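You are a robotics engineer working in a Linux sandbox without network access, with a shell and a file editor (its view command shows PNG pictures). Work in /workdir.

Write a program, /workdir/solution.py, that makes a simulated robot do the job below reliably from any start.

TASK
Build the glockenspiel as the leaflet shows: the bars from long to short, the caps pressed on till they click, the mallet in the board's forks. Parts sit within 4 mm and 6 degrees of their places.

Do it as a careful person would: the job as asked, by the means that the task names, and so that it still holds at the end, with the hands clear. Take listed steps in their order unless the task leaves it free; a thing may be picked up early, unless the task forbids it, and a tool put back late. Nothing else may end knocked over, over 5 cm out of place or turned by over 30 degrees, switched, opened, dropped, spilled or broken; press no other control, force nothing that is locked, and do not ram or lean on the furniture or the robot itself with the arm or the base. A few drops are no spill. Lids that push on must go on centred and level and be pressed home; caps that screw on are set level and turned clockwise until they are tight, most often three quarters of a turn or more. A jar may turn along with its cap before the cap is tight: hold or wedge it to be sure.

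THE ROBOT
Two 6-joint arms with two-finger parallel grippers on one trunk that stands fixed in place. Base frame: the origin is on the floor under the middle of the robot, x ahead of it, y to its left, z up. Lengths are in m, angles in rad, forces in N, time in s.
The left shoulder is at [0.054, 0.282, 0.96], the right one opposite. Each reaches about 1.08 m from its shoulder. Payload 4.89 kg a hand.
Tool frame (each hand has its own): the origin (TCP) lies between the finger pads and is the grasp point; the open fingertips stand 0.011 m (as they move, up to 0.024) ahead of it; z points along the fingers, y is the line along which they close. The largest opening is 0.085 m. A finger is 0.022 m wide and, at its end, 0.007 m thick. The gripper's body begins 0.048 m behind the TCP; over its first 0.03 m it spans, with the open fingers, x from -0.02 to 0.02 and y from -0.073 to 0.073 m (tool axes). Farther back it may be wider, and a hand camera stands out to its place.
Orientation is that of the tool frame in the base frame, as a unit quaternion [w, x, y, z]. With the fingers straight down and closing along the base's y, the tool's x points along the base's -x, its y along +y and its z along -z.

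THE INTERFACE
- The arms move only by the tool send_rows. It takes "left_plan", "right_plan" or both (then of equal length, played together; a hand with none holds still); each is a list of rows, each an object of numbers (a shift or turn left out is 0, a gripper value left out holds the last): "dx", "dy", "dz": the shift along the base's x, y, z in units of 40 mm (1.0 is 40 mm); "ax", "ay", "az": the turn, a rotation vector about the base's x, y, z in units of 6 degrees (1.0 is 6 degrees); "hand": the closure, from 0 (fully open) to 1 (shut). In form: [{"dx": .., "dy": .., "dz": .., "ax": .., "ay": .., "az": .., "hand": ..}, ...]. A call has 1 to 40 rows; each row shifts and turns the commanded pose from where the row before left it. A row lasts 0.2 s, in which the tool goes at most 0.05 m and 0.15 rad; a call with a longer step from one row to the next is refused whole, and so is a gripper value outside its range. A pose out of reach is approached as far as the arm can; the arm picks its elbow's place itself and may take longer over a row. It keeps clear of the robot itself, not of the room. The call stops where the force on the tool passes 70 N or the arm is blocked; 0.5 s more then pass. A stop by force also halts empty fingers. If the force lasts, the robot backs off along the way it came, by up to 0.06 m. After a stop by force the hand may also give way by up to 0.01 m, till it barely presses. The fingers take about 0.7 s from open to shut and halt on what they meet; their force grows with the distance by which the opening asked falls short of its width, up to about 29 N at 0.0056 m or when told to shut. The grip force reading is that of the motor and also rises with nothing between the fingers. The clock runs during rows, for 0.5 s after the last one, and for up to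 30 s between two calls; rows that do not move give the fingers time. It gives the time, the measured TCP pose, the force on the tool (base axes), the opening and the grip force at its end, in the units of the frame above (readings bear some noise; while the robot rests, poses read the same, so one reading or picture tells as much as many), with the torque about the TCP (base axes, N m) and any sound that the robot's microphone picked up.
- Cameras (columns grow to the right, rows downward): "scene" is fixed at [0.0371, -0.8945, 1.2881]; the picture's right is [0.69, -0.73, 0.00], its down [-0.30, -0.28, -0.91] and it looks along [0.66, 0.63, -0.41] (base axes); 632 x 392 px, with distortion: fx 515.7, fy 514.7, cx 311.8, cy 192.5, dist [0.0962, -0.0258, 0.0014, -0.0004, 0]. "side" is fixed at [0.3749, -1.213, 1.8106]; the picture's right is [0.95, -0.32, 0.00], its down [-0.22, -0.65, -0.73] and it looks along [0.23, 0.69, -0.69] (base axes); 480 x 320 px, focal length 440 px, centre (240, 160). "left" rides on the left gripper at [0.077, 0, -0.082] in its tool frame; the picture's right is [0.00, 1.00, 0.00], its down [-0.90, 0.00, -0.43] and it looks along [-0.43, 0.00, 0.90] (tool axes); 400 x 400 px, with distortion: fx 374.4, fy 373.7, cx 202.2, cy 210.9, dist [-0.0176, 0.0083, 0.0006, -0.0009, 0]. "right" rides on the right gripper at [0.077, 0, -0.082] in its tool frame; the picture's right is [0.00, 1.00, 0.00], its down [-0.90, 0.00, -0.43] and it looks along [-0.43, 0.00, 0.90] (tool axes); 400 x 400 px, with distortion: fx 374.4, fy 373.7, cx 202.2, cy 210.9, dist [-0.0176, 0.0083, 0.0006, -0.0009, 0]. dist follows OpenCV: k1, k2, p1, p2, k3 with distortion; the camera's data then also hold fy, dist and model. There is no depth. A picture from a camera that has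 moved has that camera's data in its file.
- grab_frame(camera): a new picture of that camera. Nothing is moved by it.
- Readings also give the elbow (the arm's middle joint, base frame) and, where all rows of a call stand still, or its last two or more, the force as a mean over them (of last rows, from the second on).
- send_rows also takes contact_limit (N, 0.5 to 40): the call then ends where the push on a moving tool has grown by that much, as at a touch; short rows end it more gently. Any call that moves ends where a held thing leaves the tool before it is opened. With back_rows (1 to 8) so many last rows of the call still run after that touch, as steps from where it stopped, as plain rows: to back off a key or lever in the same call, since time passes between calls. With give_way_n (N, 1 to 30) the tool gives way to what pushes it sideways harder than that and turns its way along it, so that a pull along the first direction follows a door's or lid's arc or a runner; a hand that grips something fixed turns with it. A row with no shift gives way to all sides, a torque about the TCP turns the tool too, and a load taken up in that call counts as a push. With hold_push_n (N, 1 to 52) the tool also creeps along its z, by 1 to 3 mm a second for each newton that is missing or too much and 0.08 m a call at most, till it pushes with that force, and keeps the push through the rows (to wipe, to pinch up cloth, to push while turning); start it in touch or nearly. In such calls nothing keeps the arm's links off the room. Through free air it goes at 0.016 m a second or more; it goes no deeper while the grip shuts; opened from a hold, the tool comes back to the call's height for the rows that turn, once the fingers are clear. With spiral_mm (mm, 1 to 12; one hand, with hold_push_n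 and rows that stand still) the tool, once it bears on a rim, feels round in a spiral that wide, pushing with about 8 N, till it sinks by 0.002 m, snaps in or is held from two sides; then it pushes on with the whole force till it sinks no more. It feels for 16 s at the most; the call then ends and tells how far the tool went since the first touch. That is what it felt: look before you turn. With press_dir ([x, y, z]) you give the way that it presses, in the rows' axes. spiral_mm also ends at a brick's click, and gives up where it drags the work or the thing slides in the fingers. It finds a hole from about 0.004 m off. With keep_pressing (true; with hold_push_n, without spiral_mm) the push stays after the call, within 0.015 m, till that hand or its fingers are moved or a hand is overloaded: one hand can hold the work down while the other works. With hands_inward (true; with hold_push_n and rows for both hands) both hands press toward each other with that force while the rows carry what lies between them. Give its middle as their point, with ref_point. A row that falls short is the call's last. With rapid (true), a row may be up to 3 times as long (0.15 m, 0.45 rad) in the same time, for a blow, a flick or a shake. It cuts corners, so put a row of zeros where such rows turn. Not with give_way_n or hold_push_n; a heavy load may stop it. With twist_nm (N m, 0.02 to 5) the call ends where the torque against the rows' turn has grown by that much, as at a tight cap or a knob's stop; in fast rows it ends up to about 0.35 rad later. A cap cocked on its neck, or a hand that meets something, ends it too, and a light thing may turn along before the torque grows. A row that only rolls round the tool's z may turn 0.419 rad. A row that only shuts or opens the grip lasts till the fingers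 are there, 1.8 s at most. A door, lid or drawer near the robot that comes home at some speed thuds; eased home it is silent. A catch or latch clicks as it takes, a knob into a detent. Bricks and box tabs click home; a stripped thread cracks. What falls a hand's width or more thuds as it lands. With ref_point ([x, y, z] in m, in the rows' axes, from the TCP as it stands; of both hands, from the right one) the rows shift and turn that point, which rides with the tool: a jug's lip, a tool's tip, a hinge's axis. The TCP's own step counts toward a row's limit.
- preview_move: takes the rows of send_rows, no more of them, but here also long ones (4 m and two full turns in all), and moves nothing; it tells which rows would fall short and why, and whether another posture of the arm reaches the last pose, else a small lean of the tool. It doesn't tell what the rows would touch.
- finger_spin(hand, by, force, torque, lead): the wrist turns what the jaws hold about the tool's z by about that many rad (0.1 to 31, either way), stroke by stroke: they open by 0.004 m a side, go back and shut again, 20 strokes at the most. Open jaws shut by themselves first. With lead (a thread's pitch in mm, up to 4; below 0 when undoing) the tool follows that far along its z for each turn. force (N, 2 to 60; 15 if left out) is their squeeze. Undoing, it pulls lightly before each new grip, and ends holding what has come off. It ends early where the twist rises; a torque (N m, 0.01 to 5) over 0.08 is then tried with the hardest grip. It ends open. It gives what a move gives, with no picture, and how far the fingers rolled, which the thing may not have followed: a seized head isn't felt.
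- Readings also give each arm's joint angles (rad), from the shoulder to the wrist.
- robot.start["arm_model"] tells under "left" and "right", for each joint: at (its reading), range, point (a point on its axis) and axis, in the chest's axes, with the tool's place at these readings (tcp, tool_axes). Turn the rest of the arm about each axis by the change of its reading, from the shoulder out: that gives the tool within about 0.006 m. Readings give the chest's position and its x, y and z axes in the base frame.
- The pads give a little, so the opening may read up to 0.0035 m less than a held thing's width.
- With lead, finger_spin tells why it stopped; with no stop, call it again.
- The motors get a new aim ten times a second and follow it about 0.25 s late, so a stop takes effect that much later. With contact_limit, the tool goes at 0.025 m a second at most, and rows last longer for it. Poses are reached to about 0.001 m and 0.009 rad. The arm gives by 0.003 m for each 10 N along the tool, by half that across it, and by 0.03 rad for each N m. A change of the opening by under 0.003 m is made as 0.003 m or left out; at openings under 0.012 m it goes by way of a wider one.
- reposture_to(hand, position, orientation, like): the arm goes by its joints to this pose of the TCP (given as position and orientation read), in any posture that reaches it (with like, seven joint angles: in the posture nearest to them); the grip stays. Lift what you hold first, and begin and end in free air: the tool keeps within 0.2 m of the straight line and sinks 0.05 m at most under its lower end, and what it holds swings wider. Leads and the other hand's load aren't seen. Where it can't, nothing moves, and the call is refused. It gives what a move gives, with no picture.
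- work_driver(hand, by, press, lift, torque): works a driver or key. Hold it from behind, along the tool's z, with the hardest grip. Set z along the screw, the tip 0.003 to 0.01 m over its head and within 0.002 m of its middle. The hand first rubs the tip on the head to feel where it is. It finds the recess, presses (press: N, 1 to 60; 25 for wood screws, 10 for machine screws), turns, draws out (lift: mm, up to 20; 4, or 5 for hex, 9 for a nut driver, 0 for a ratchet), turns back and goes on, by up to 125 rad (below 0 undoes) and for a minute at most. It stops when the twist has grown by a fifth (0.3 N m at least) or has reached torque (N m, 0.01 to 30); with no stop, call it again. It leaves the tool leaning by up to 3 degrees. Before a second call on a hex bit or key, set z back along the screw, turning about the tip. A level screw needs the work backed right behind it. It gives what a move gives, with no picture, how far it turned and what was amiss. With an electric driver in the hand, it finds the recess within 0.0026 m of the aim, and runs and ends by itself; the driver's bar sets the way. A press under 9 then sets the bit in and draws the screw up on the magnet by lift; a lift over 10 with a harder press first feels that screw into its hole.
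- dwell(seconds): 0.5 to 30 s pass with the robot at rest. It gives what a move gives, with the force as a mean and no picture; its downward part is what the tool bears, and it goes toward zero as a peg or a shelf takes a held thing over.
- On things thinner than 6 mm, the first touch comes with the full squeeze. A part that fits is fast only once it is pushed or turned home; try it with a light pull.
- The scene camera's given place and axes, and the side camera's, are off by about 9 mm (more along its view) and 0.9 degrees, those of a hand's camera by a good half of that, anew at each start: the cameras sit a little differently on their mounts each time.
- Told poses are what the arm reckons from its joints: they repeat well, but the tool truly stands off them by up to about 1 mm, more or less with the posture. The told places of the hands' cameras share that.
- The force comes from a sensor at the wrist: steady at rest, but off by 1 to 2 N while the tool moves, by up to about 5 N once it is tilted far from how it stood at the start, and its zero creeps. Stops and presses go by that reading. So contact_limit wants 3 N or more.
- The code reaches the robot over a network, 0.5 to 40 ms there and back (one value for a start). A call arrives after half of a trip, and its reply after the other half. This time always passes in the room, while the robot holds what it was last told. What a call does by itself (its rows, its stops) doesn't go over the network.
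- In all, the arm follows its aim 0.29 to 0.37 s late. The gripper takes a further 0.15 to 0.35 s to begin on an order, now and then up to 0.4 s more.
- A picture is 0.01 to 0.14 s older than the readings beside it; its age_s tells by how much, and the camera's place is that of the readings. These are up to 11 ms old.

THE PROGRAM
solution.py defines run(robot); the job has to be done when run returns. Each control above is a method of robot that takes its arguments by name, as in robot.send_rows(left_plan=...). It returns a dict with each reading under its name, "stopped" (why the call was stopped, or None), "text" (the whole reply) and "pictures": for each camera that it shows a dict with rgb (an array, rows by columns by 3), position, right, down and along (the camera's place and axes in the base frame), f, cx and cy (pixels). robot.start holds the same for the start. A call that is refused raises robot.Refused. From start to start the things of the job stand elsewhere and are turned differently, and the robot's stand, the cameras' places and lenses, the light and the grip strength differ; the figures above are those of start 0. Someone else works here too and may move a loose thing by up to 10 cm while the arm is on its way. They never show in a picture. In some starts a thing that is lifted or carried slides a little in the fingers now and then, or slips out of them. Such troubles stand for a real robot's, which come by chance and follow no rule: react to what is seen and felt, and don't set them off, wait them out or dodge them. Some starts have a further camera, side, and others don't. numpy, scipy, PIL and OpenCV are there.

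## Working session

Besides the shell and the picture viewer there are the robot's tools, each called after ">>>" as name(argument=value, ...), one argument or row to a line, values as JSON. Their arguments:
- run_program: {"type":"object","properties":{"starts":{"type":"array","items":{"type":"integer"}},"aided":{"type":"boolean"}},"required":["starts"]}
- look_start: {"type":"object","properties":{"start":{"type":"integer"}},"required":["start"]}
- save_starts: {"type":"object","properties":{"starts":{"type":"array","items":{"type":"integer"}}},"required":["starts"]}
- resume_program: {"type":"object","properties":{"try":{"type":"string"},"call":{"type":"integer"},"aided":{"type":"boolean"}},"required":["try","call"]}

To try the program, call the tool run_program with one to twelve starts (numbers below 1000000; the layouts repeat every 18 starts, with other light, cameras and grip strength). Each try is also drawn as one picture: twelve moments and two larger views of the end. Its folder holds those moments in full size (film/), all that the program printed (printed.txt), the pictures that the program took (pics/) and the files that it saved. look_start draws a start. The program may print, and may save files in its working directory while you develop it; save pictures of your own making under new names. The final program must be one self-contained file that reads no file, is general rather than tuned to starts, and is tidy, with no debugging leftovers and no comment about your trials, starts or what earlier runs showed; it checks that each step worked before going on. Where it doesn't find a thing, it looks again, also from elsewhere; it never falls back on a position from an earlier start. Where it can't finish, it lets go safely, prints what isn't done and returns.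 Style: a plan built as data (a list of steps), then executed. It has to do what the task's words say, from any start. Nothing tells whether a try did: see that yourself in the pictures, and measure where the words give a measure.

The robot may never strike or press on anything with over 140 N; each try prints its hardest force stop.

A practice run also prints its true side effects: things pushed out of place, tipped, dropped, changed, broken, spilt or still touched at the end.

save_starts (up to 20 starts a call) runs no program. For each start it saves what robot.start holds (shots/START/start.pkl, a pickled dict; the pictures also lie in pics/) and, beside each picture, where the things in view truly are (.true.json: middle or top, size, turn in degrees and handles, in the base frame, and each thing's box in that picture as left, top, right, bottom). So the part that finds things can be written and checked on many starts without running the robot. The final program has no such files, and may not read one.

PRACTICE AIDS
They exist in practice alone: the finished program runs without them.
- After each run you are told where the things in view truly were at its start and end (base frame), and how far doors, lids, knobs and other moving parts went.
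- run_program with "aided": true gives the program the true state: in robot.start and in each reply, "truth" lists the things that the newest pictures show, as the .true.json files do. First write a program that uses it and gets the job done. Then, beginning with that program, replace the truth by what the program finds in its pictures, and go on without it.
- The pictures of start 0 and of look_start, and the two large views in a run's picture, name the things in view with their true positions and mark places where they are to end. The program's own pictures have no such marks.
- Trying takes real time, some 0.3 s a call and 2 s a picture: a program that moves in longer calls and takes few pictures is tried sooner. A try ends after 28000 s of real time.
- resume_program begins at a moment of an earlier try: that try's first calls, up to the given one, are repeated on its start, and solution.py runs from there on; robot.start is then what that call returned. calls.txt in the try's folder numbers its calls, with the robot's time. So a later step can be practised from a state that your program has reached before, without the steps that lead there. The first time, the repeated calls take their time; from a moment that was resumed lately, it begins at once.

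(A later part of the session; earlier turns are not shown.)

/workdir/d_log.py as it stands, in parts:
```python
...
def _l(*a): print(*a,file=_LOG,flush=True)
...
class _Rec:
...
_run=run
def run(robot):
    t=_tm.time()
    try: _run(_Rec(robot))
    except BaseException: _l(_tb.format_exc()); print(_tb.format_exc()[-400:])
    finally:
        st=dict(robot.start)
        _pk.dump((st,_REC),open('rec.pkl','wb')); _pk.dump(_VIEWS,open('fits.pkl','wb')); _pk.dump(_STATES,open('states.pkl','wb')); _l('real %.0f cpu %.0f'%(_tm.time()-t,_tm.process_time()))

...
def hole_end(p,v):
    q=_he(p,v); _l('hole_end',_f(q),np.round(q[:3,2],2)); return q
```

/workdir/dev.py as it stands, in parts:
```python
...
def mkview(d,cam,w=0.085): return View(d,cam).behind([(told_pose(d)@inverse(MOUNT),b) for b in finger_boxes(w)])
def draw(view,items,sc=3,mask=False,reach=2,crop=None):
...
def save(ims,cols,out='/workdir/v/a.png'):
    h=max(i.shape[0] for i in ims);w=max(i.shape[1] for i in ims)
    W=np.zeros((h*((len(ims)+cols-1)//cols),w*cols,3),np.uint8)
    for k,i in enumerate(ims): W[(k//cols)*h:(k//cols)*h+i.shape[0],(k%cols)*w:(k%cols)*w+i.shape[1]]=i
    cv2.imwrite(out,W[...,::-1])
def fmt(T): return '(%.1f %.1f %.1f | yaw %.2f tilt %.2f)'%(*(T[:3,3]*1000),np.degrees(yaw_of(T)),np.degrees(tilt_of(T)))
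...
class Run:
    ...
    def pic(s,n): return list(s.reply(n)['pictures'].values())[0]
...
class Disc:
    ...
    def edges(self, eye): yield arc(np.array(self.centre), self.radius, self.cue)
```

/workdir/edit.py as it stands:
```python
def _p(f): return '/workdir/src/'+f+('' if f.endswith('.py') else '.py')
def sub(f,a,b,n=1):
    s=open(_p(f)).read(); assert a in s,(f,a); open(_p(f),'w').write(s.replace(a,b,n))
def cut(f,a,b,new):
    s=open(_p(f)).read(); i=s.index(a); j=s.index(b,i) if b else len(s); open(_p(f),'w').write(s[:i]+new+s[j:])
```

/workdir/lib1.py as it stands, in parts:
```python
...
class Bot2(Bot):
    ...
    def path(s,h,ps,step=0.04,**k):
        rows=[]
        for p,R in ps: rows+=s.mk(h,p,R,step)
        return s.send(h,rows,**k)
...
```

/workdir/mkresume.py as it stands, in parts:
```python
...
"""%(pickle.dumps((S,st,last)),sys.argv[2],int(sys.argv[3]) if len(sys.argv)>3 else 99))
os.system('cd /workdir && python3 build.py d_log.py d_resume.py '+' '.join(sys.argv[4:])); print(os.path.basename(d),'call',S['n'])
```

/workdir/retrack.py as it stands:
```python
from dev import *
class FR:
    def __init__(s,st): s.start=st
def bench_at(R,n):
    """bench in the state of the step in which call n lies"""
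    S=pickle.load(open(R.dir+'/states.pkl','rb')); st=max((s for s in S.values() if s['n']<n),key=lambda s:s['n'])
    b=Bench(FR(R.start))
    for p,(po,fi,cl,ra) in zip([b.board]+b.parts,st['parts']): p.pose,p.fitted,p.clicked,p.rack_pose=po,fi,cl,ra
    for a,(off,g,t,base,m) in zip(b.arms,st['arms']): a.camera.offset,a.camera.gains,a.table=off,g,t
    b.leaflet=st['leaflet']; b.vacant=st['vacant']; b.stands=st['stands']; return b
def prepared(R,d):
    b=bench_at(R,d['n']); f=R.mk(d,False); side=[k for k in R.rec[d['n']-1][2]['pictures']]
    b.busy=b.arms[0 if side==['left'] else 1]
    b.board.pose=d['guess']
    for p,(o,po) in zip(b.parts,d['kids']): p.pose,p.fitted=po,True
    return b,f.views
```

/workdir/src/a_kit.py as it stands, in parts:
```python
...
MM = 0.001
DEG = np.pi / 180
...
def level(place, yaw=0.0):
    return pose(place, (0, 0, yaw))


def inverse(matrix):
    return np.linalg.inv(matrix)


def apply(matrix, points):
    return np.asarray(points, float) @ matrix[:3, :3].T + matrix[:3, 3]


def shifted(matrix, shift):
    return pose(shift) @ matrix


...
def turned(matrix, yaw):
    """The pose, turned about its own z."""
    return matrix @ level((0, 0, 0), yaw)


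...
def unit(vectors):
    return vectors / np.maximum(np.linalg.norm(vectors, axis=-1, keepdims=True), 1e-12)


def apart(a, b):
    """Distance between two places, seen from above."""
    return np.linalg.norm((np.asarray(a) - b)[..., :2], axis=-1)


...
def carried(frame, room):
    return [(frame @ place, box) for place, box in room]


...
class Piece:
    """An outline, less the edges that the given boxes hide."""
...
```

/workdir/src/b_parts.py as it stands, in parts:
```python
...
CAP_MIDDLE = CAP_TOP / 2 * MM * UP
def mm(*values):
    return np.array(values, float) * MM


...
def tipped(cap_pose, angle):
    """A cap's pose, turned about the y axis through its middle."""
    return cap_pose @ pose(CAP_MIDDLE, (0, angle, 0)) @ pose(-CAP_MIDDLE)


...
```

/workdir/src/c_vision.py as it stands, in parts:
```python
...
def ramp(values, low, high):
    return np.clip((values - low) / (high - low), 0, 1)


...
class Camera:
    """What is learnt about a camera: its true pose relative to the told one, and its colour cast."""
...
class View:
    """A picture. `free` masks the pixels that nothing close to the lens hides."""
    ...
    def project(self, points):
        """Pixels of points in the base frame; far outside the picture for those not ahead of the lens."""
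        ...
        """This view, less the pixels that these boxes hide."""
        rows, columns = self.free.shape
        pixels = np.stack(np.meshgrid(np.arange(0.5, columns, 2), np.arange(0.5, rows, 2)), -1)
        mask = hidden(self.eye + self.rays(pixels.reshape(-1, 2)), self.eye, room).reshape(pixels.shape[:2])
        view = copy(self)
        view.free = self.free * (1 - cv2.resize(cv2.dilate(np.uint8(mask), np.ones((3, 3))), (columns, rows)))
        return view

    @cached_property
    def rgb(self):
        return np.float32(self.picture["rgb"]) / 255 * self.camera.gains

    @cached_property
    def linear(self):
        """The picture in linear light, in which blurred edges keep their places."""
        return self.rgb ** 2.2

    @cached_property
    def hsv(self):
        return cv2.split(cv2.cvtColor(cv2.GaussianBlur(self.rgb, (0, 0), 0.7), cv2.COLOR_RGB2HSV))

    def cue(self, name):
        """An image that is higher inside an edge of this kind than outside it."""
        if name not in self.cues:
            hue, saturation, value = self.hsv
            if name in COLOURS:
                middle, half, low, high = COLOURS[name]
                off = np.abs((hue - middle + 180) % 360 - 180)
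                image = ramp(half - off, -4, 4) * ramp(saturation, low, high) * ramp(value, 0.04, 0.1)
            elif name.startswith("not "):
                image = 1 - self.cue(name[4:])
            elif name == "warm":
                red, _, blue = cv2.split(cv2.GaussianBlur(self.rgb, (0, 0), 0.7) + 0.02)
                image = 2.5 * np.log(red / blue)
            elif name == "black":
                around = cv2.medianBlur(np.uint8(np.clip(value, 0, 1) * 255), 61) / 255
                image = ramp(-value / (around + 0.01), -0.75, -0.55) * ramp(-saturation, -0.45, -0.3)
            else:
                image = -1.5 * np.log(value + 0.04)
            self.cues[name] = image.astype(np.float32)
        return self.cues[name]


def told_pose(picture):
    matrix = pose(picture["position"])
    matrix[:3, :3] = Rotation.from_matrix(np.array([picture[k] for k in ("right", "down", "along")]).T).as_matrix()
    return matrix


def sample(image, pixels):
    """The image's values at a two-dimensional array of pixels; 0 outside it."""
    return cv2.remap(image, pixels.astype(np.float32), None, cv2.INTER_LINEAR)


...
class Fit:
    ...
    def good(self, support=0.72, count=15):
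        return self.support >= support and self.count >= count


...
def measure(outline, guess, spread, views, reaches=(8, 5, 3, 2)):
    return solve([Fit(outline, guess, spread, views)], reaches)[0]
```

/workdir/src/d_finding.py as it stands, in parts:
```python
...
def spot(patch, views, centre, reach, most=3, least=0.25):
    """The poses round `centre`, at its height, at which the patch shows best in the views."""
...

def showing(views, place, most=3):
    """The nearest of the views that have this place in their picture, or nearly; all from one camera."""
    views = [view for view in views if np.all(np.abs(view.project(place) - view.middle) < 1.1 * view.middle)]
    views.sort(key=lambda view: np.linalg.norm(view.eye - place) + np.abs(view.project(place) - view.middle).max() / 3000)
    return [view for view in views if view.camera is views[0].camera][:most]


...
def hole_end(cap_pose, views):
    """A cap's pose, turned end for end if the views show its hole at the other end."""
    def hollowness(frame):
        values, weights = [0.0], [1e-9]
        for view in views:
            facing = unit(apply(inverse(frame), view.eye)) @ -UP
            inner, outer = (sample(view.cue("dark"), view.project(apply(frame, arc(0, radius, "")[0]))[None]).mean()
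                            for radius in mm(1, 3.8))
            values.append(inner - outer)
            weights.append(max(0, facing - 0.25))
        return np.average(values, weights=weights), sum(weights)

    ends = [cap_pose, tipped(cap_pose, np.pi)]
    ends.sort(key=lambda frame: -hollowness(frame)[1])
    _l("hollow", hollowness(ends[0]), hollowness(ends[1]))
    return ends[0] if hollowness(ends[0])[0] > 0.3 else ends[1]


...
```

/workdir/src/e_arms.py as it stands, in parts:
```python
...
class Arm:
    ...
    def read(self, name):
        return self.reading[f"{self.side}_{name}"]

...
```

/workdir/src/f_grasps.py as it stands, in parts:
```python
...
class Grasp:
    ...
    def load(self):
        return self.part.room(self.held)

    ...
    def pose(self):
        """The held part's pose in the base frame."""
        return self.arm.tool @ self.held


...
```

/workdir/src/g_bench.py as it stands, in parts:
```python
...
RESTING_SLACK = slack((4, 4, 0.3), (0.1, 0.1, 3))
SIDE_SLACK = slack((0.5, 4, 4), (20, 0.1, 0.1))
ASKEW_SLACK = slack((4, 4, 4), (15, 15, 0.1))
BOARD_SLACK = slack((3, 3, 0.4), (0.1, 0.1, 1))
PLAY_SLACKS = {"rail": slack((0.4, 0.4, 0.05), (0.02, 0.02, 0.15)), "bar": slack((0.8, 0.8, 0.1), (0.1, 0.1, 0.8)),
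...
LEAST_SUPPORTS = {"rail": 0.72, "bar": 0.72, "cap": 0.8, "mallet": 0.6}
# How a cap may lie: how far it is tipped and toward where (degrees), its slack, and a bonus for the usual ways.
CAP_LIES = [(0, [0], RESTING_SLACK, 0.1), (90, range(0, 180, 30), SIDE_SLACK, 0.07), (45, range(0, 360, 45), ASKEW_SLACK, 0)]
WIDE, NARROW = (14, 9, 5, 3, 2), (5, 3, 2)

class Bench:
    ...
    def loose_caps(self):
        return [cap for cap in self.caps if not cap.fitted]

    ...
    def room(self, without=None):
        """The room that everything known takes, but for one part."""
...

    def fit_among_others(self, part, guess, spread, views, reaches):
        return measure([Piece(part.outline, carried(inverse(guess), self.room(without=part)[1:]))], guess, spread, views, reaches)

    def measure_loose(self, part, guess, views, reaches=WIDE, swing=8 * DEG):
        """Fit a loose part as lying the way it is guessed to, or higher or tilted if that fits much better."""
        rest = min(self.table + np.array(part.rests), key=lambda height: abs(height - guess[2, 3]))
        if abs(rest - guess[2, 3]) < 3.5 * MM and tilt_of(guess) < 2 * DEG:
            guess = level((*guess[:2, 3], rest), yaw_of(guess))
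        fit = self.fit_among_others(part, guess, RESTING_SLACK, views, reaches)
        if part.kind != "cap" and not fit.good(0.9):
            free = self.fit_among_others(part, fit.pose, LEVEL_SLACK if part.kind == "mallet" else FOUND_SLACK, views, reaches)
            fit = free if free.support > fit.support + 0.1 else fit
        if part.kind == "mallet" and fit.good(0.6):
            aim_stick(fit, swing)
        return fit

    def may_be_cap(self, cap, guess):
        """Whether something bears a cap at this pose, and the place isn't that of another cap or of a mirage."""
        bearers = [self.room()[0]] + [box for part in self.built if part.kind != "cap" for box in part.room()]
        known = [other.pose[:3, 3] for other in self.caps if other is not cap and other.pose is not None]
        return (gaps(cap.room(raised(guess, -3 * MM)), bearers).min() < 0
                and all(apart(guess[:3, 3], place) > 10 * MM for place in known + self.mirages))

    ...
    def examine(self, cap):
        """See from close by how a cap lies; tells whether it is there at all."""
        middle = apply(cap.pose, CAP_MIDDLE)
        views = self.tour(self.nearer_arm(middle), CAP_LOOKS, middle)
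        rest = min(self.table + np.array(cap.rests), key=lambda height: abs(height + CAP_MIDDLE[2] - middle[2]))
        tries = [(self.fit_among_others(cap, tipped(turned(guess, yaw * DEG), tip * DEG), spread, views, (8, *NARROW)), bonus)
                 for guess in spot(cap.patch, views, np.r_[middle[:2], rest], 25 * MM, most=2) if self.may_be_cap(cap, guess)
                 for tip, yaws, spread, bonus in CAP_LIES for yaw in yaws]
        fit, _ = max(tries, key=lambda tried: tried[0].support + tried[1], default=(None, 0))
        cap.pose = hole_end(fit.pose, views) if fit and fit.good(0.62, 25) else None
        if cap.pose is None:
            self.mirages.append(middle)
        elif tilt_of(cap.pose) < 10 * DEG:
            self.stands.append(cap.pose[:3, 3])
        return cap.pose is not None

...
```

```bash
cd /workdir; python3 - <<'E'
from dev import *
R=Run('022_start8'); print(R.rec[543][2]['text'][:900])
ims=[]
for n in (174,176,178,157,159,161,116,242):
    if n not in R.png: n=[k for k in R.png if k>=n][0]
    ims.append(draw(View(R.pic(n),Camera()),[],2,crop=(100,80,300,280)))
save(ims,4)
E
sed -n 295,330p runs/022_start8/log.txt | grep -v "truth\|look_at\|travel" | cut -c1-170
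```

```text
time_s: 1450.5
left_position: [0.4343, 0.4886, 1.1307]
left_orientation: [0.0, -0.094, 0.996, -0.001]
left_contact_force: [-0.4, 0.4, 0.3]
left_ft_torque: [-0.07, -0.06, 0.0]
left_width: 0.0852
left_gripper_force: 0.0
left_joint angles: [-0.543, -0.326, 0.0, 1.871, 1.545, 1.569, -0.354]
left_elbow: [-0.0531, 0.344, 1.3631]
right_position: [0.9296, -0.258, 0.807]
right_orientation: [-0.072, -0.122, 0.99, -0.003]
right_contact_force: [0.5, 0.1, 0.4]
right_ft_torque: [0.0, 0.04, 0.04]
right_width: 0.0127
right_gripper_force: 22.6
right_joint angles: [0.037, 1.419, 0.0, 0.058, 1.335, 1.59, -0.208]
right_elbow: [0.48, -0.397, 1.0241]
right hand out of reach, approached as far as the arm can: row 11 (row 11: joint 3 at its end (1 is at the shoulder); short by 0.004 m and 0.017 rad)
right joints allow a turn about the tool's z of: [3.142, -2.793]
chest position: [0.0002, -0.0002, 0.96]
chest ax
  fit candidates cap 8 [163] (917.2 178.6 719.8|y0.0 t0.0) d (-0.51 0.04 -0.00|-0.00 -0.00 0.00) sup 1.00 n1
  fit candidates cap 8 [163] (800.2 -29.6 719.8|y-0.0 t0.0) d (2.52 -1.22 0.00|0.00 0.00 -0.00) sup 0.73 n7
  fit candidates cap 8 [163] (911.2 171.1 729.3|y0.0 t0.0) d (-0.48 0.03 -0.00|-0.00 -0.00 0.00) sup 1.00 n1
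  fit candidates cap 8 [163] (917.2 178.6 719.8|y0.0 t0.0) d (-0.51 0.04 -0.00|-0.00 -0.00 0.00) sup 1.00 n1
  fit candidates cap 8 [163] (800.2 -29.6 719.8|y-0.0 t0.0) d (2.52 -1.22 0.00|0.00 0.00 -0.00) sup 0.73 n7
  fit candidates cap 8 [163] (911.2 171.1 729.3|y0.0 t0.0) d (-0.48 0.03 -0.00|-0.00 -0.00 0.00) sup 1.00 n1
  fit candidates cap 8 [171] (784.7 225.4 719.8|y0.0 t0.0) d (-0.55 -1.23 -0.01|0.00 -0.00 0.00) sup 0.64 n12
  fit candidates cap 8 [171] (869.4 224.9 719.8|y-0.0 t0.0) d (0.07 -0.31 -0.00|0.00 0.00 -0.00) sup 0.74 n6
  fit candidates cap 8 [171] (716.4 143.5 719.8|y-0.0 t0.0) d (1.59 0.85 0.00|-0.00 -0.00 -0.00) sup 0.65 n16
  fit candidates cap 8 [171] (806.0 -68.1 719.8|y-0.0 t0.0) d (-1.80 -3.82 0.00|0.00 -0.00 -0.01) sup 1.00 n4
  fit candidates cap 8 [171] (803.3 -31.3 719.8|y-0.0 t0.0) d (-0.02 -2.97 0.00|0.00 0.00 -0.01) sup 0.78 n5
  fit examine cap 8 [174, 176, 178] (705.9 147.3 718.3|y134.5 t50.1) d (0.65 -1.97 -2.44|-9.08 4.41 0.03) sup 0.56 n46
  fit candidates cap 8 [171] (785.9 225.7 718.6|y0.0 t0.0) d (-0.85 -0.98 -0.01|0.00 -0.00 0.00) sup 0.68 n13
  fit candidates cap 8 [171] (870.2 225.8 718.6|y-0.0 t0.0) d (0.87 -0.91 -0.00|0.00 0.00 -0.00) sup 0.75 n7
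  fit candidates cap 8 [171] (806.0 -68.0 718.6|y-0.0 t0.0) d (-1.77 -3.67 0.00|0.00 -0.00 -0.01) sup 1.00 n3
  fit candidates cap 8 [171] (803.2 -31.2 718.6|y-0.0 t0.0) d (-0.14 -2.90 0.00|0.00 -0.00 -0.00) sup 0.57 n3
```

View /workdir/v/a.png

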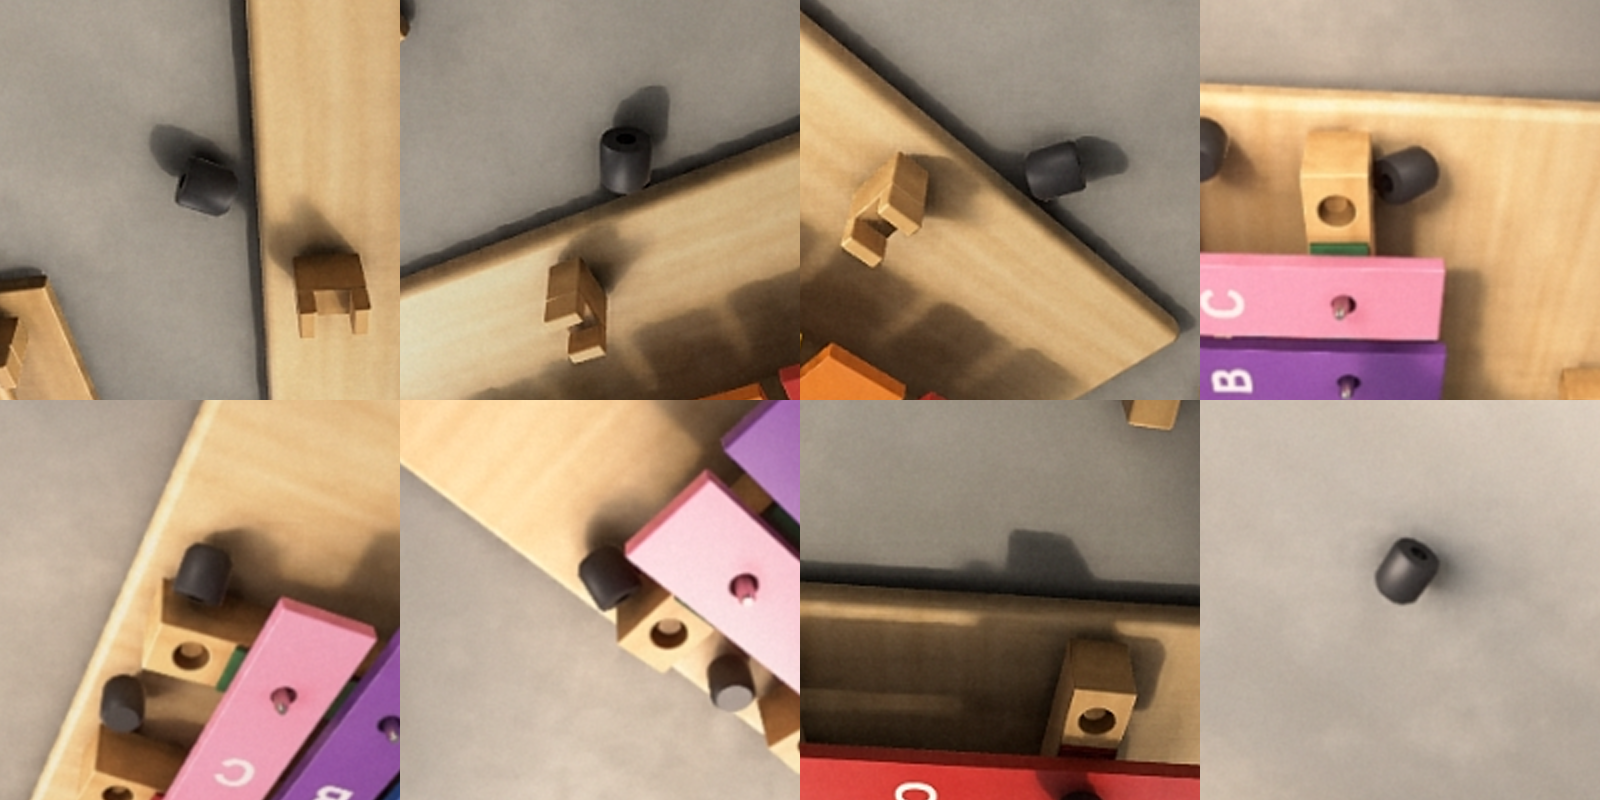

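```bash
cd /workdir; python3 - <<'E'
from edit import *
sub('c_vision','image = ramp(-value / (around + 0.01), -0.75, -0.55) * ramp(-saturation, -0.45, -0.3)','image = ramp(-value / (around + 0.01), -0.8, -0.3) * ramp(-saturation, -0.45, -0.3)')
cut('g_bench','        rest = min(self.table + np.array(cap.rests)','        if cap.pose is None:\n            self.mirages','''        guesses = [guess for rest in self.table + np.array(cap.rests) if abs(rest - middle[2]) < 20 * MM
                   for guess in spot(cap.patch, views, np.r_[middle[:2], rest], 25 * MM, most=2) if self.may_be_cap(cap, guess)]
        tries = [(self.fit_among_others(cap, tipped(turned(guess, yaw * DEG), tip * DEG), spread, views, (8, *NARROW)), bonus)
                 for guess in guesses for tip, yaws, spread, bonus in CAP_LIES for yaw in yaws]
        fit, _ = max(tries, key=lambda tried: tried[0].support + tried[1], default=(None, 0))
        cap.pose = hole_end(fit.pose, views) if fit and fit.good(0.72, 40) else None
''')
sub('d_finding','    _l("hollow", hollowness(ends[0]), hollowness(ends[1]))\n','    globals().get("_l", print)("hollow %.2f %.2f" % hollowness(ends[0]))\n')
E
cat > texam.py <<'E'
# replay examine on recorded close views: python3 texam.py RUN
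from retrack import *
import re,time
R=Run(sys.argv[1]); L=open(R.dir+'/log.txt').read().split('\n')
# triples of pictures taken at ~0.19 m: found by the camera's height
trip=[]; gs=sorted(R.png)
def aim(n):
    p=R.rec[n-1][2]['pictures']; p=list(p.values())[0]; T=told_pose(p); return apply(T,(0,-0.08*.19,.19))
i=0
while i<len(gs)-2:
    a=[aim(n) for n in gs[i:i+3]]
    if max(np.linalg.norm(x-a[0]) for x in a)<0.004 and a[0][2]<0.78: trip.append((gs[i:i+3],a[0])); i+=3
    else: i+=1
seen=[]
for calls,m in trip:
    if sum(apart(m,s)<0.006 for s in seen)>=1: continue
    seen.append(m); b=bench_at(R,calls[0]); side=list(R.rec[calls[0]-1][2]['pictures'])[0]; b.busy=b.arms[side=='right']
    vs=[mkview(R.pic(c),b.busy.camera) for c in calls]; b.tour=lambda *a:vs
    for c in b.loose_caps: c.pose=None
    cap=b.loose_caps[-1]; cap.pose=level(m-CAP_MIDDLE); fs=[]; o=b.fit_among_others
    b.fit_among_others=lambda *a:(fs.append(o(*a)),fs[-1])[1]
    t=time.process_time(); ok=b.examine(cap); t=time.process_time()-t
    f=max(fs,key=lambda f:f.support,default=None)
    print(calls[0],np.round(m*1000),'%.1fs'%t,f and '%.2f n%d'%(f.support,f.count),ok and (np.round(apply(cap.pose,CAP_MIDDLE)*1000,1),np.round(cap.pose[:3,2],2)))
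E
python3 texam.py 022
```

```text
Traceback (most recent call last):
  File "/workdir/texam.py", line 17, in <module>
    seen.append(m); b=bench_at(R,calls[0]); side=list(R.rec[calls[0]-1][2]['pictures'])[0]; b.busy=b.arms[side=='right']
                      ~~~~~~~~^^^^^^^^^^^^
  File "/workdir/retrack.py", line 7, in bench_at
    b=Bench(FR(R.start))
  File "joined", line 1163, in __init__
  File "joined", line 897, in __init__
KeyError: 'left'
```

```bash
cd /workdir; python3 - <<'E'
import pickle
s=open('d_log.py').read()
s=s.replace("    try: _run(_Rec(robot))","    w=_Rec(robot)\n    try: _run(w)").replace("st=dict(robot.start)","st=dict(w.start)")
open('d_log.py','w').write(s)
st,_=pickle.load(open('runs/020_start8/rec.pkl','rb')); _,rec=pickle.load(open('runs/022_start8/rec.pkl','rb')); pickle.dump((st,rec),open('runs/022_start8/rec.pkl','wb'))
E
python3 texam.py 022
```

```text
hollow -0.01 1.70
38 [864. -77. 735.] 0.8s 0.96 n50 (array([863.3, -77.3, 735.5]), array([-0.,  0.,  1.]))
110 [872. 218. 737.] 0.8s 0.49 n32 False
116 [877. 226. 725.] 0.7s 0.57 n28 False
hollow 0.69 0.35
157 [812. -74. 737.] 0.7s 0.86 n57 (array([811.5, -75.2, 737.3]), array([-0.73,  0.02, -0.69]))
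165 [790. -33. 763.] 0.0s None False
174 [715. 143. 726.] 0.8s 0.55 n42 False
180 [786. 225. 725.] 0.8s 0.50 n28 False
198 [925. 307. 725.] 0.4s 0.44 n21 False
hollow 0.94 0.36
242 [ 777. -243.  727.] 0.4s 0.97 n76 (array([ 775.7, -244.3,  726.7]), array([0.6, 0.8, 0. ]))
hollow -0.02 1.73
258 [ 702. -135.  733.] 0.4s 1.00 n78 (array([ 702.7, -134.7,  726.1]), array([-0., -0.,  1.]))
274 [639. -39. 726.] 0.0s None False
282 [722.  25. 736.] 0.4s 0.49 n28 False
288 [590. -91. 725.] 0.0s None False
304 [ 596. -260.  726.] 0.0s None False
319 [779. 220. 735.] 0.7s 0.57 n33 False
328 [794. -43. 762.] 0.0s None False
345 [864. 195. 762.] 0.0s None False
395 [700. 152. 725.] 0.7s 0.56 n45 False
401 [595. 167. 725.] 0.0s None False
407 [913. 300. 725.] 0.4s 0.46 n22 False
413 [593. 205. 725.] 0.0s None False
419 [678. 416. 725.] 0.8s 0.51 n37 False
427 [1004.   48.  725.] 0.4s 0.45 n33 False
437 [1064.  407.  726.] 0.0s None False
443 [913. 479. 726.] 0.0s None False
449 [912. 458. 725.] 0.0s None False
455 [1073.  405.  726.] 0.0s None False
hollow 0.79 0.36
471 [806. -63. 734.] 0.7s 0.89 n58 (array([811.6, -75.1, 737.2]), array([-0.72,  0.02, -0.7 ]))
479 [1010.   13.  727.] 0.8s 0.45 n29 False
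495 [888. 287. 726.] 0.8s 0.61 n34 False
501 [889. 301. 724.] 0.9s 0.57 n36 False
509 [714. 458. 726.] 0.4s 0.64 n29 False
649 [1009.   27.  727.] 0.8s 0.50 n27 False
hollow -0.02 0.93
745 [1049. -106.  727.] 0.4s 1.00 n78 (array([1049.4, -106.7,  726.6]), array([-0.,  0.,  1.]))
875 [925. 479. 725.] 0.4s 0.45 n28 False
883 [677. 461. 726.] 0.7s 0.62 n35 False
```

```bash
cd /workdir; cat > /tmp/t.py <<'E'
import sys; sys.path.insert(0,'/workdir')
from retrack import *
R=Run('022'); calls=[174,176,178]; b=bench_at(R,174); side=list(R.rec[173][2]['pictures'])[0]; b.busy=b.arms[side=='right']
vs=[mkview(R.pic(c),b.busy.camera) for c in calls]; cap=b.loose_caps[-1]
for c in b.loose_caps: c.pose=None
for rest in b.table+cap.rests[:2]:
  for g in spot(cap.patch,vs,np.r_[.715,.143,rest],.025,most=2): print(fmt(g),b.may_be_cap(cap,g))
g=level((.709,.144,b.table)); fs=[b.fit_among_others(cap,tipped(turned(g,y*DEG),np.pi/2),SIDE_SLACK,vs,(8,5,3,2)) for y in range(0,180,30)]
for f in fs: print(np.round(apply(f.pose,CAP_MIDDLE)*1000,1),f.support,f.count)
f=max(fs,key=lambda f:f.support)
ims=[draw(v,[(f.outline,f.pose)],4,crop=(150,120,250,220)) for v in vs]+[cv2.resize(np.uint8(v.cue('black')[120:220,150:250,None].repeat(3,2)*255),None,fx=4,fy=4) for v in vs]
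save(ims,3)
E
python3 /tmp/t.py
```

```text
(702.0 148.0 718.6 | yaw 0.00 tilt 0.00) True
(718.5 161.5 718.6 | yaw 0.00 tilt 0.00) True
(712.5 155.5 728.1 | yaw 0.00 tilt 0.00) False
[710.2 143.  725.5] 0.4093679171591435 31
[707.7 145.7 725. ] 0.36413003185772663 29
[706.7 143.7 724.8] 0.5209227897752323 40
[707.2 143.8 724.7] 0.38006913494417915 30
[707.9 143.8 725.1] 0.4278762219281974 33
[710.  142.6 725.5] 0.4467030079430583 34
```

View /workdir/v/a.png

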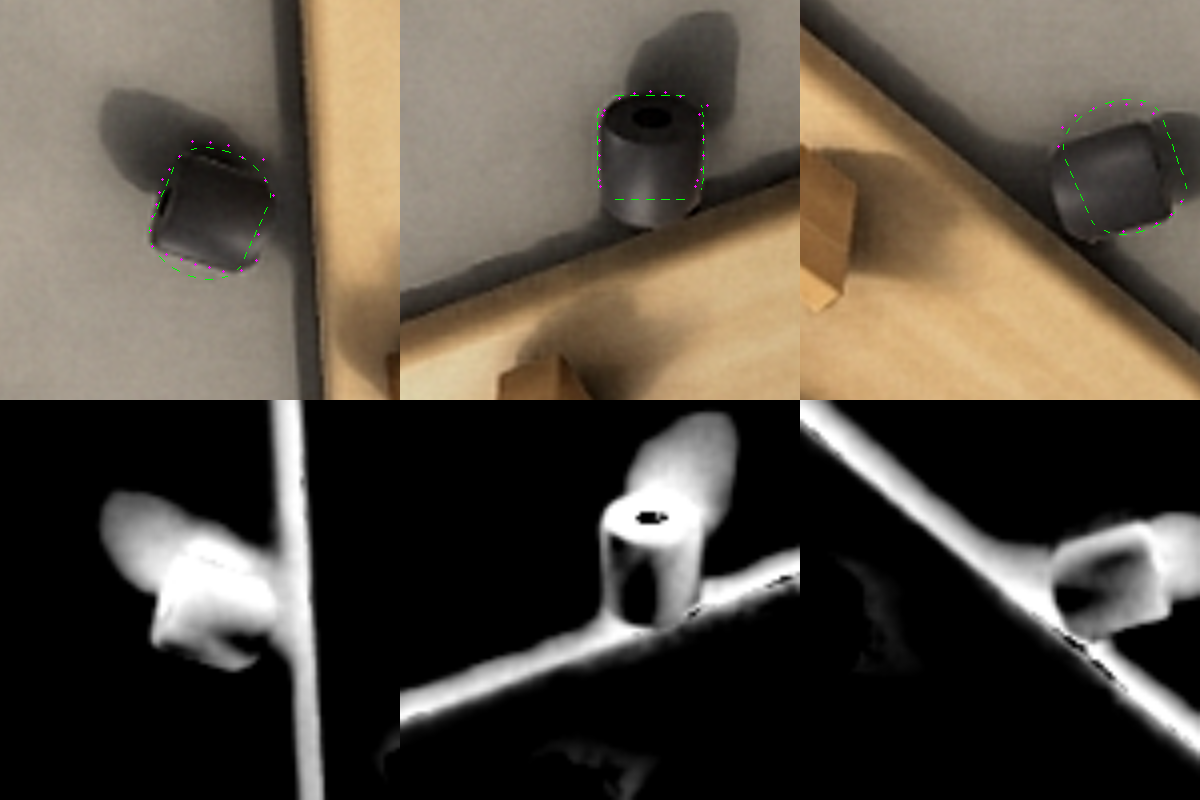

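```bash
cd /workdir; python3 - <<'E'
from edit import *
sub('c_vision','''    def cue(self, name):''','''    @cached_property
    def gradient(self):
        """How fast the logarithm of each colour changes, along the rows and the columns."""
        image = np.log(cv2.GaussianBlur(self.rgb, (0, 0), 1.0) + 0.05)
        return [cv2.Sobel(image, -1, *order) / 8 for order in ((1, 0), (0, 1))]

    def cue(self, name):''')
sub('d_finding','''def showing(views''','''def match(outline, frame, shifts, views):
    """Score (0 to 1) and pose for that shift of the outline which lays it best on edges of any kind."""
    scores = [np.zeros((len(shifts), 1))]
    for view in views:
        for points, directions, _, _ in (edge for shape in outline for edge in shape.edges(apply(inverse(frame), view.eye))):
            if len(points):
                pixels = view.project(apply(frame, points) + shifts[:, None])
                along = unit(view.project(apply(frame, points + 1e-4 * directions)) - view.project(apply(frame, points)))
                by_x, by_y = (sample(image, pixels) for image in view.gradient)
                across, lengthwise = (np.linalg.norm(by_x * x[:, None] + by_y * y[:, None], axis=2)
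                                      for x, y in ((along[:, 1], -along[:, 0]), along.T))
                scores.append(ramp(across - lengthwise, 0, 0.1))
    score = np.hstack(scores).mean(1)
    return score.max(), shifted(frame, shifts[score.argmax()])


def showing(views''')
cut('g_bench','        guesses = [guess for rest in self.table + np.array(cap.rests) if','        if cap.pose is None:\n            self.mirages','''        shifts = mm(*product(range(-10, 11), range(-10, 11), (0, 1.5)))
        starts = [(tipped(level((*middle[:2], rest), yaw * DEG), tip * DEG), bonus) for rest in self.table + np.array(cap.rests)
                  if abs(rest - middle[2]) < 20 * MM for tip, yaws, bonus in CAP_LIES for yaw in yaws]
        tries = [(*match(self.among_others(cap, start), start, shifts, views), bonus) for start, bonus in starts]
        score, found, _ = max(tries, key=lambda tried: tried[0] + tried[2])
        self.dbg = [max(t[0] for t in tries if t[2] == b) for _, _, b in CAP_LIES], found
        cap.pose = hole_end(found, views) if score > 0.6 else None
''')
cut('g_bench','    def fit_among_others(','    def measure_loose','''    def among_others(self, part, frame):
        """The part's outline at this pose, less what other parts hide."""
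        return [Piece(part.outline, carried(inverse(frame), self.room(without=part)[1:]))]

''')
sub('g_bench','fit = self.fit_among_others(part, guess, RESTING_SLACK, views, reaches)','outline = self.among_others(part, guess)\n        fit = measure(outline, guess, RESTING_SLACK, views, reaches)')
sub('g_bench','free = self.fit_among_others(part, fit.pose,','free = measure(outline, fit.pose,')
cut('g_bench','# How a cap may lie','WIDE, NARROW','''# How a cap may lie: how far it is tipped and toward where (degrees), and a bonus for the usual ways.
CAP_LIES = [(0, [0], 0.06), (90, range(0, 180, 15), 0.04), (45, range(0, 360, 30), 0)]
''')
cut('g_bench','SIDE_SLACK =','BOARD_SLACK','')
s=open('texam.py').read()
s=s.replace("; fs=[]; o=b.fit_among_others\n    b.fit_among_others=lambda *a:(fs.append(o(*a)),fs[-1])[1]","").replace("    f=max(fs,key=lambda f:f.support,default=None)\n","").replace("f and '%.2f n%d'%(f.support,f.count),ok and (np.round(apply(cap.pose,CAP_MIDDLE)*1000,1),np.round(cap.pose[:3,2],2))","np.round(b.dbg[0],2),ok,np.round(apply(b.dbg[1],CAP_MIDDLE)*1000,1),np.round((cap.pose if ok else b.dbg[1])[:3,2],2)")
open('texam.py','w').write(s)
E
python3 texam.py 022
```

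```text
hollow 0.02 1.70
38 [864. -77. 735.] 0.5s [0.87 0.67 0.69] True [863.6 -78.2 735.8] [0. 0. 1.]
110 [872. 218. 737.] 0.9s [0.44 0.5  0.55] False [881.8 219.  726.6] [-0.71  0.    0.71]
116 [877. 226. 725.] 0.7s [0.44 0.48 0.43] False [874.6 233.3 725.1] [0. 1. 0.]
hollow 0.65 0.37
157 [812. -74. 737.] 0.9s [0.55 0.64 0.83] True [811.2 -75.3 737.3] [-0.71  0.   -0.71]
165 [790. -33. 763.] 0.3s [0.29 0.36 0.37] False [799.6 -24.6 762.3] [0. 1. 0.]
hollow -0.22 1.34
174 [715. 143. 726.] 0.6s [0.54 0.62 0.69] True [706.8 145.2 725.1] [-0.61 -0.35  0.71]
180 [786. 225. 725.] 0.6s [0.4  0.45 0.44] False [782.9 229.4 725.1] [0. 1. 0.]
198 [925. 307. 725.] 0.6s [0.34 0.37 0.4 ] False [932.3 311.4 736.1] [0. 1. 0.]
hollow 0.82 0.35
242 [ 777. -243.  727.] 0.6s [0.74 0.91 0.8 ] True [ 775.6 -244.4  727.8] [0.5  0.87 0.  ]
hollow -0.01 1.73
258 [ 702. -135.  733.] 0.7s [0.99 0.83 0.76] True [ 702.9 -134.5  726.3] [0. 0. 1.]
274 [639. -39. 726.] 0.6s [0.27 0.34 0.33] False [647.9 -34.5 735.8] [0. 1. 0.]
282 [722.  25. 736.] 1.0s [0.4  0.39 0.4 ] False [731.7  17.6 727.8] [0. 0. 1.]
288 [590. -91. 725.] 0.7s [0.14 0.35 0.41] False [ 591.  -100.6  726.3] [-0.35  0.61  0.71]
304 [ 596. -260.  726.] 0.8s [0.23 0.29 0.38] False [ 589.9 -269.6  727.8] [-0.35  0.61  0.71]
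319 [779. 220. 735.] 1.1s [0.46 0.5  0.48] False [783.1 229.9 725.1] [0. 1. 0.]
328 [794. -43. 762.] 0.4s [0.33 0.36 0.39] False [795.2 -52.7 763.8] [0. 1. 0.]
345 [864. 195. 762.] 0.4s [0.29 0.3  0.36] False [862.3 202.3 761.1] [-0.   -0.71  0.71]
hollow 0.80 0.33
395 [700. 152. 725.] 0.7s [0.62 0.66 0.63] True [706.3 144.  726.6] [ 0.97 -0.26 -0.  ]
401 [595. 167. 725.] 0.7s [0.25 0.3  0.36] False [587.5 158.9 726.6] [-0.35  0.61  0.71]
407 [913. 300. 725.] 0.7s [0.37 0.43 0.42] False [923.4 290.2 725.1] [0.97 0.26 0.  ]
413 [593. 205. 725.] 0.7s [0.28 0.33 0.35] False [587.3 201.4 726.6] [0. 1. 0.]
419 [678. 416. 725.] 0.6s [0.3  0.37 0.38] False [679.  410.3 725.1] [0. 1. 0.]
427 [1004.   48.  725.] 0.7s [0.23 0.49 0.47] False [1004.8   43.8  725.1] [0. 1. 0.]
437 [1064.  407.  726.] 0.7s [0.36 0.44 0.42] False [1057.6  400.1  725.1] [0. 1. 0.]
443 [913. 479. 726.] 0.7s [0.38 0.5  0.47] False [913.3 470.  726.6] [1. 0. 0.]
449 [912. 458. 725.] 0.6s [0.4  0.49 0.47] False [912.9 466.8 726.6] [1. 0. 0.]
455 [1073.  405.  726.] 0.6s [0.34 0.36 0.38] False [1069.7  398.1  726.6] [-0.97  0.26  0.  ]
471 [806. -63. 734.] 0.5s [0.54 0.54 0.56] False [809.4 -72.5 735.8] [0. 0. 1.]
479 [1010.   13.  727.] 0.6s [0.26 0.5  0.44] False [1009.5    4.4  726.3] [0. 1. 0.]
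495 [888. 287. 726.] 0.6s [0.49 0.52 0.49] False [894.7 280.5 725.1] [0. 1. 0.]
501 [889. 301. 724.] 0.6s [0.39 0.49 0.5 ] False [889.2 293.  725.1] [0. 1. 0.]
509 [714. 458. 726.] 0.6s [0.38 0.47 0.54] False [715.7 455.8 725.1] [-0.61 -0.35  0.71]
649 [1009.   27.  727.] 0.7s [0.25 0.47 0.42] False [1003.8   36.8  727.8] [0. 1. 0.]
hollow 0.02 0.93
745 [1049. -106.  727.] 0.8s [0.94 0.74 0.72] True [1050.  -107.   726.3] [0. 0. 1.]
875 [925. 479. 725.] 0.8s [0.38 0.46 0.47] False [929.1 469.2 725.1] [0. 1. 0.]
883 [677. 461. 726.] 0.7s [0.41 0.48 0.47] False [678.1 453.6 726.6] [1. 0. 0.]
```

```bash
cd /workdir; python3 - <<'E'
from edit import *
sub('g_bench','product(range(-10, 11), range(-10, 11), (0, 1.5))','product(range(-13, 14), range(-13, 14), range(-1, 4))')
sub('c_vision','cv2.GaussianBlur(self.rgb, (0, 0), 1.0) + 0.05)','cv2.GaussianBlur(self.rgb, (0, 0), 1.3) + 0.05)')
sub('d_finding','ramp(across - lengthwise, 0, 0.1)','ramp(across - lengthwise, 0, 0.07)')
E
python3 texam.py 022 | grep -v "0\.[1-4][0-9 ]*\] False"; cat > /tmp/t.py <<'E'
import sys; sys.path.insert(0,'/workdir')
from retrack import *
R=Run('022'); ims=[]
for calls in ([174,176,178],[395,397,399]):
  b=bench_at(R,calls[0]); side=list(R.rec[calls[0]-1][2]['pictures'])[0]; b.busy=b.arms[side=='right']
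  vs=[mkview(R.pic(c),b.busy.camera) for c in calls]; cap=b.loose_caps[-1]
  for c in b.loose_caps: c.pose=None
  b.tour=lambda *a:vs; cap.pose=level((.709,.144,.72)); b.examine(cap); print(side,b.dbg[0])
  for v in vs:
    p=v.project(apply(cap.pose,CAP_MIDDLE)); ims.append(draw(v,[(cap.outline,cap.pose)],4,reach=0,crop=(p[0]-40,p[1]-40,p[0]+40,p[1]+40)))
save(ims,3)
E
python3 /tmp/t.py
```

```text
hollow 0.04 1.71
38 [864. -77. 735.] 1.5s [0.94 0.76 0.78] True [863.6 -78.2 734.8] [0. 0. 1.]
hollow 0.23 1.54
110 [872. 218. 737.] 2.8s [0.51 0.56 0.75] True [859.8 220.  724.1] [-0.71  0.    0.71]
116 [877. 226. 725.] 1.9s [0.51 0.54 0.57] False [876.6 232.3 724.1] [-0.26  0.97  0.  ]
hollow 0.65 0.37
157 [812. -74. 737.] 2.4s [0.63 0.69 0.86] True [811.2 -75.3 737.8] [-0.71  0.   -0.71]
hollow -0.19 1.34
174 [715. 143. 726.] 2.0s [0.63 0.68 0.75] True [706.8 145.2 724.1] [-0.61 -0.35  0.71]
180 [786. 225. 725.] 2.1s [0.48 0.55 0.59] False [784.9 230.4 724.1] [0.61 0.35 0.71]
hollow 0.92 0.35
242 [ 777. -243.  727.] 2.3s [0.79 0.95 0.85] True [ 775.6 -244.4  727.3] [0.5  0.87 0.  ]
hollow -0.02 1.74
258 [ 702. -135.  733.] 2.3s [0.99 0.88 0.86] True [ 702.9 -134.5  725.3] [0. 0. 1.]
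282 [722.  25. 736.] 3.2s [0.47 0.55 0.56] False [734.7  11.6 736.8] [0.87 0.5  0.  ]
hollow -0.10 0.45
319 [779. 220. 735.] 3.1s [0.51 0.59 0.63] True [785.1 229.9 724.1] [0.61 0.35 0.71]
hollow -0.10 1.62
395 [700. 152. 725.] 1.9s [0.67 0.68 0.71] True [708.3 144.  725.1] [0. 0. 1.]
407 [913. 300. 725.] 1.9s [0.45 0.53 0.53] False [924.4 290.2 724.1] [0.97 0.26 0.  ]
427 [1004.   48.  725.] 1.9s [0.28 0.52 0.53] False [1004.8   44.8  725.1] [0. 1. 0.]
437 [1064.  407.  726.] 1.8s [0.44 0.47 0.51] False [1057.6  400.1  725.1] [0. 1. 0.]
hollow -0.20 1.71
443 [913. 479. 726.] 1.9s [0.51 0.6  0.66] True [924.3 468.  724.1] [-0.71  0.    0.71]
hollow 0.00 1.50
449 [912. 458. 725.] 1.8s [0.46 0.61 0.65] True [924.9 470.8 724.1] [-0.61  0.35  0.71]
hollow 0.73 0.36
471 [806. -63. 734.] 1.2s [0.71 0.7  0.82] True [812.4 -74.5 735.8] [-0.71  0.   -0.71]
495 [888. 287. 726.] 1.7s [0.53 0.58 0.55] False [893.7 280.5 725.1] [-0.26  0.97  0.  ]
501 [889. 301. 724.] 1.6s [0.48 0.52 0.55] False [890.2 288.  724.1] [-0.5   0.87  0.  ]
hollow 0.24 1.59
509 [714. 458. 726.] 1.9s [0.48 0.56 0.65] True [716.7 455.8 724.1] [-0.61 -0.35  0.71]
649 [1009.   27.  727.] 2.0s [0.28 0.5  0.52] False [1004.8   37.8  726.3] [0. 1. 0.]
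hollow 0.02 0.93
745 [1049. -106.  727.] 2.4s [0.94 0.8  0.78] True [1050.  -107.   726.3] [0. 0. 1.]
875 [925. 479. 725.] 2.4s [0.44 0.56 0.56] False [929.1 466.2 724.1] [-0.97  0.26  0.  ]
883 [677. 461. 726.] 1.9s [0.49 0.56 0.57] False [677.1 452.6 728.1] [0. 1. 0.]
hollow -0.18 1.70
left [np.float64(0.6612301782523756), np.float64(0.6711580888494229), np.float64(0.6930540023977965)]
hollow 1.15 0.40
left [np.float64(0.6362336894359684), np.float64(0.6978722675539328), np.float64(0.7010581239555087)]
```

View /workdir/v/a.png

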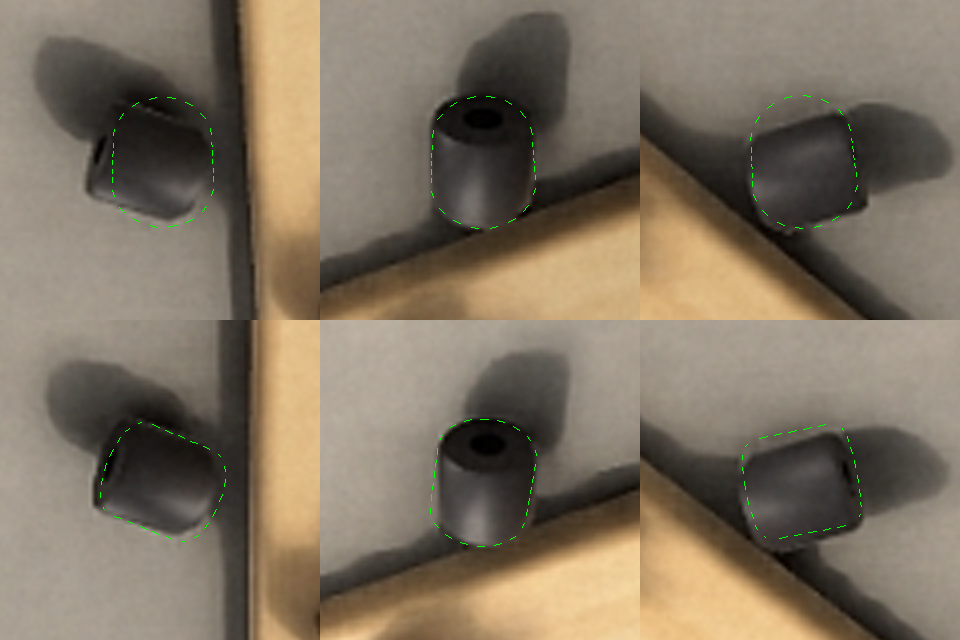

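```bash
cd /workdir; python3 - <<'E'
from edit import *
sub('c_vision','cv2.GaussianBlur(self.rgb, (0, 0), 1.3) + 0.05)','cv2.GaussianBlur(self.rgb, (0, 0), 0.9) + 0.05)')
cut('d_finding','def match(','def showing(','''def match(outline, frame, views):
    """Score (0 to 1) and pose for that level shift of the outline which lays it best on edges of any kind.

    The views may disagree by a millimetre or two.
    """
    ticks = np.arange(-14, 14.1, 0.5) * MM
    shifts = np.stack([*np.meshgrid(ticks, ticks), np.zeros((len(ticks),) * 2)], -1)
    total, count = np.zeros(shifts.shape[:2], np.float32), 0
    for view in views:
        score = np.zeros_like(total)
        for points, directions, _, _ in (edge for shape in outline for edge in shape.edges(apply(inverse(frame), view.eye))):
            if len(points):
                pixels = view.project(apply(frame, points) + shifts.reshape(-1, 1, 3))
                along = unit(view.project(apply(frame, points + 1e-4 * directions)) - view.project(apply(frame, points)))
                by_x, by_y = (sample(image, pixels) for image in view.gradient)
                across, lengthwise = (np.linalg.norm(by_x * x[:, None] + by_y * y[:, None], axis=2)
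                                      for x, y in ((along[:, 1], -along[:, 0]), along.T))
                score += ramp(across - 1.5 * lengthwise, 0, 0.08).sum(1).reshape(score.shape)
                count += len(points)
        total += cv2.blur(cv2.dilate(score, cv2.getStructuringElement(cv2.MORPH_ELLIPSE, (9, 9))), (3, 3))
    return total.max() / max(count, 45), shifted(frame, shifts[total >= 0.99 * total.max()].mean(0))


''')
sub('g_bench','''        shifts = mm(*product(range(-13, 14), range(-13, 14), range(-1, 4)))
''','')
sub('g_bench','start, shifts, views)','start, views)')
sub('g_bench','score > 0.6 else','score > 0.7 else')
E
python3 texam.py 022 | grep -v "0\.[1-4][0-9 ]*\] False"; python3 /tmp/t.py
```

```text
hollow -0.00 1.70
38 [864. -77. 735.] 1.5s [0.94 0.75 0.71] True [863.4 -77.4 735.8] [0. 0. 1.]
110 [872. 218. 737.] 2.7s [0.45 0.59 0.59] False [874.8 230.5 725.1] [1. 0. 0.]
116 [877. 226. 725.] 1.9s [0.48 0.53 0.52] False [874.8 232.5 725.1] [0. 1. 0.]
hollow 0.67 0.37
157 [812. -74. 737.] 2.3s [0.56 0.65 0.85] True [812.2 -74.9 735.8] [-0.71  0.   -0.71]
hollow 1.07 0.27
174 [715. 143. 726.] 2.0s [0.72 0.77 0.75] True [708.1 143.9 725.1] [ 0.97 -0.26 -0.  ]
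180 [786. 225. 725.] 1.9s [0.42 0.54 0.58] False [784.9 230.9 725.1] [0.61 0.35 0.71]
hollow 0.84 0.34
242 [ 777. -243.  727.] 2.1s [0.76 0.95 0.81] True [ 776.1 -244.4  726.3] [0.5  0.87 0.  ]
hollow -0.02 1.73
258 [ 702. -135.  733.] 2.1s [1.   0.79 0.75] True [ 702.8 -134.7  726.3] [0. 0. 1.]
282 [722.  25. 736.] 2.8s [0.51 0.61 0.56] False [735.3  11.9 735.8] [0.87 0.5  0.  ]
319 [779. 220. 735.] 2.8s [0.48 0.61 0.67] False [784.9 230.  725.1] [-0.61  0.35  0.71]
hollow 0.98 0.40
395 [700. 152. 725.] 2.0s [0.69 0.79 0.67] True [707.8 143.6 725.1] [ 0.87 -0.5  -0.  ]
443 [913. 479. 726.] 1.7s [0.49 0.6  0.55] False [923.8 466.4 725.1] [1. 0. 0.]
449 [912. 458. 725.] 1.8s [0.45 0.58 0.58] False [923.9 466.3 725.1] [-0.97  0.26  0.  ]
hollow 0.77 0.36
471 [806. -63. 734.] 1.2s [0.6  0.68 0.79] True [812.3 -75.1 735.8] [-0.71  0.   -0.71]
479 [1010.   13.  727.] 1.6s [0.28 0.52 0.5 ] False [1.0098e+03 4.0000e-01 7.2630e+02] [0. 1. 0.]
495 [888. 287. 726.] 1.7s [0.49 0.6  0.55] False [896.2 280.5 725.1] [0. 1. 0.]
501 [889. 301. 724.] 1.6s [0.42 0.48 0.56] False [888.3 290.3 725.1] [-0.35  0.61  0.71]
509 [714. 458. 726.] 1.9s [0.45 0.57 0.59] False [700.7 444.6 725.1] [1. 0. 0.]
649 [1009.   27.  727.] 1.8s [0.27 0.47 0.51] False [1006.7   32.7  726.3] [0.71 0.   0.71]
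hollow 0.01 0.93
745 [1049. -106.  727.] 2.0s [0.95 0.8  0.73] True [1049.8 -107.   726.3] [0. 0. 1.]
875 [925. 479. 725.] 1.8s [0.43 0.54 0.51] False [913.9 471.  725.1] [1. 0. 0.]
883 [677. 461. 726.] 1.4s [0.47 0.66 0.54] False [684.1 450.4 725.1] [0. 1. 0.]
hollow 1.07 0.27
left [np.float32(0.68517256), np.float32(0.7671875), np.float32(0.6892367)]
hollow 0.85 0.40
left [np.float32(0.6851334), np.float32(0.818893), np.float32(0.6655196)]
```

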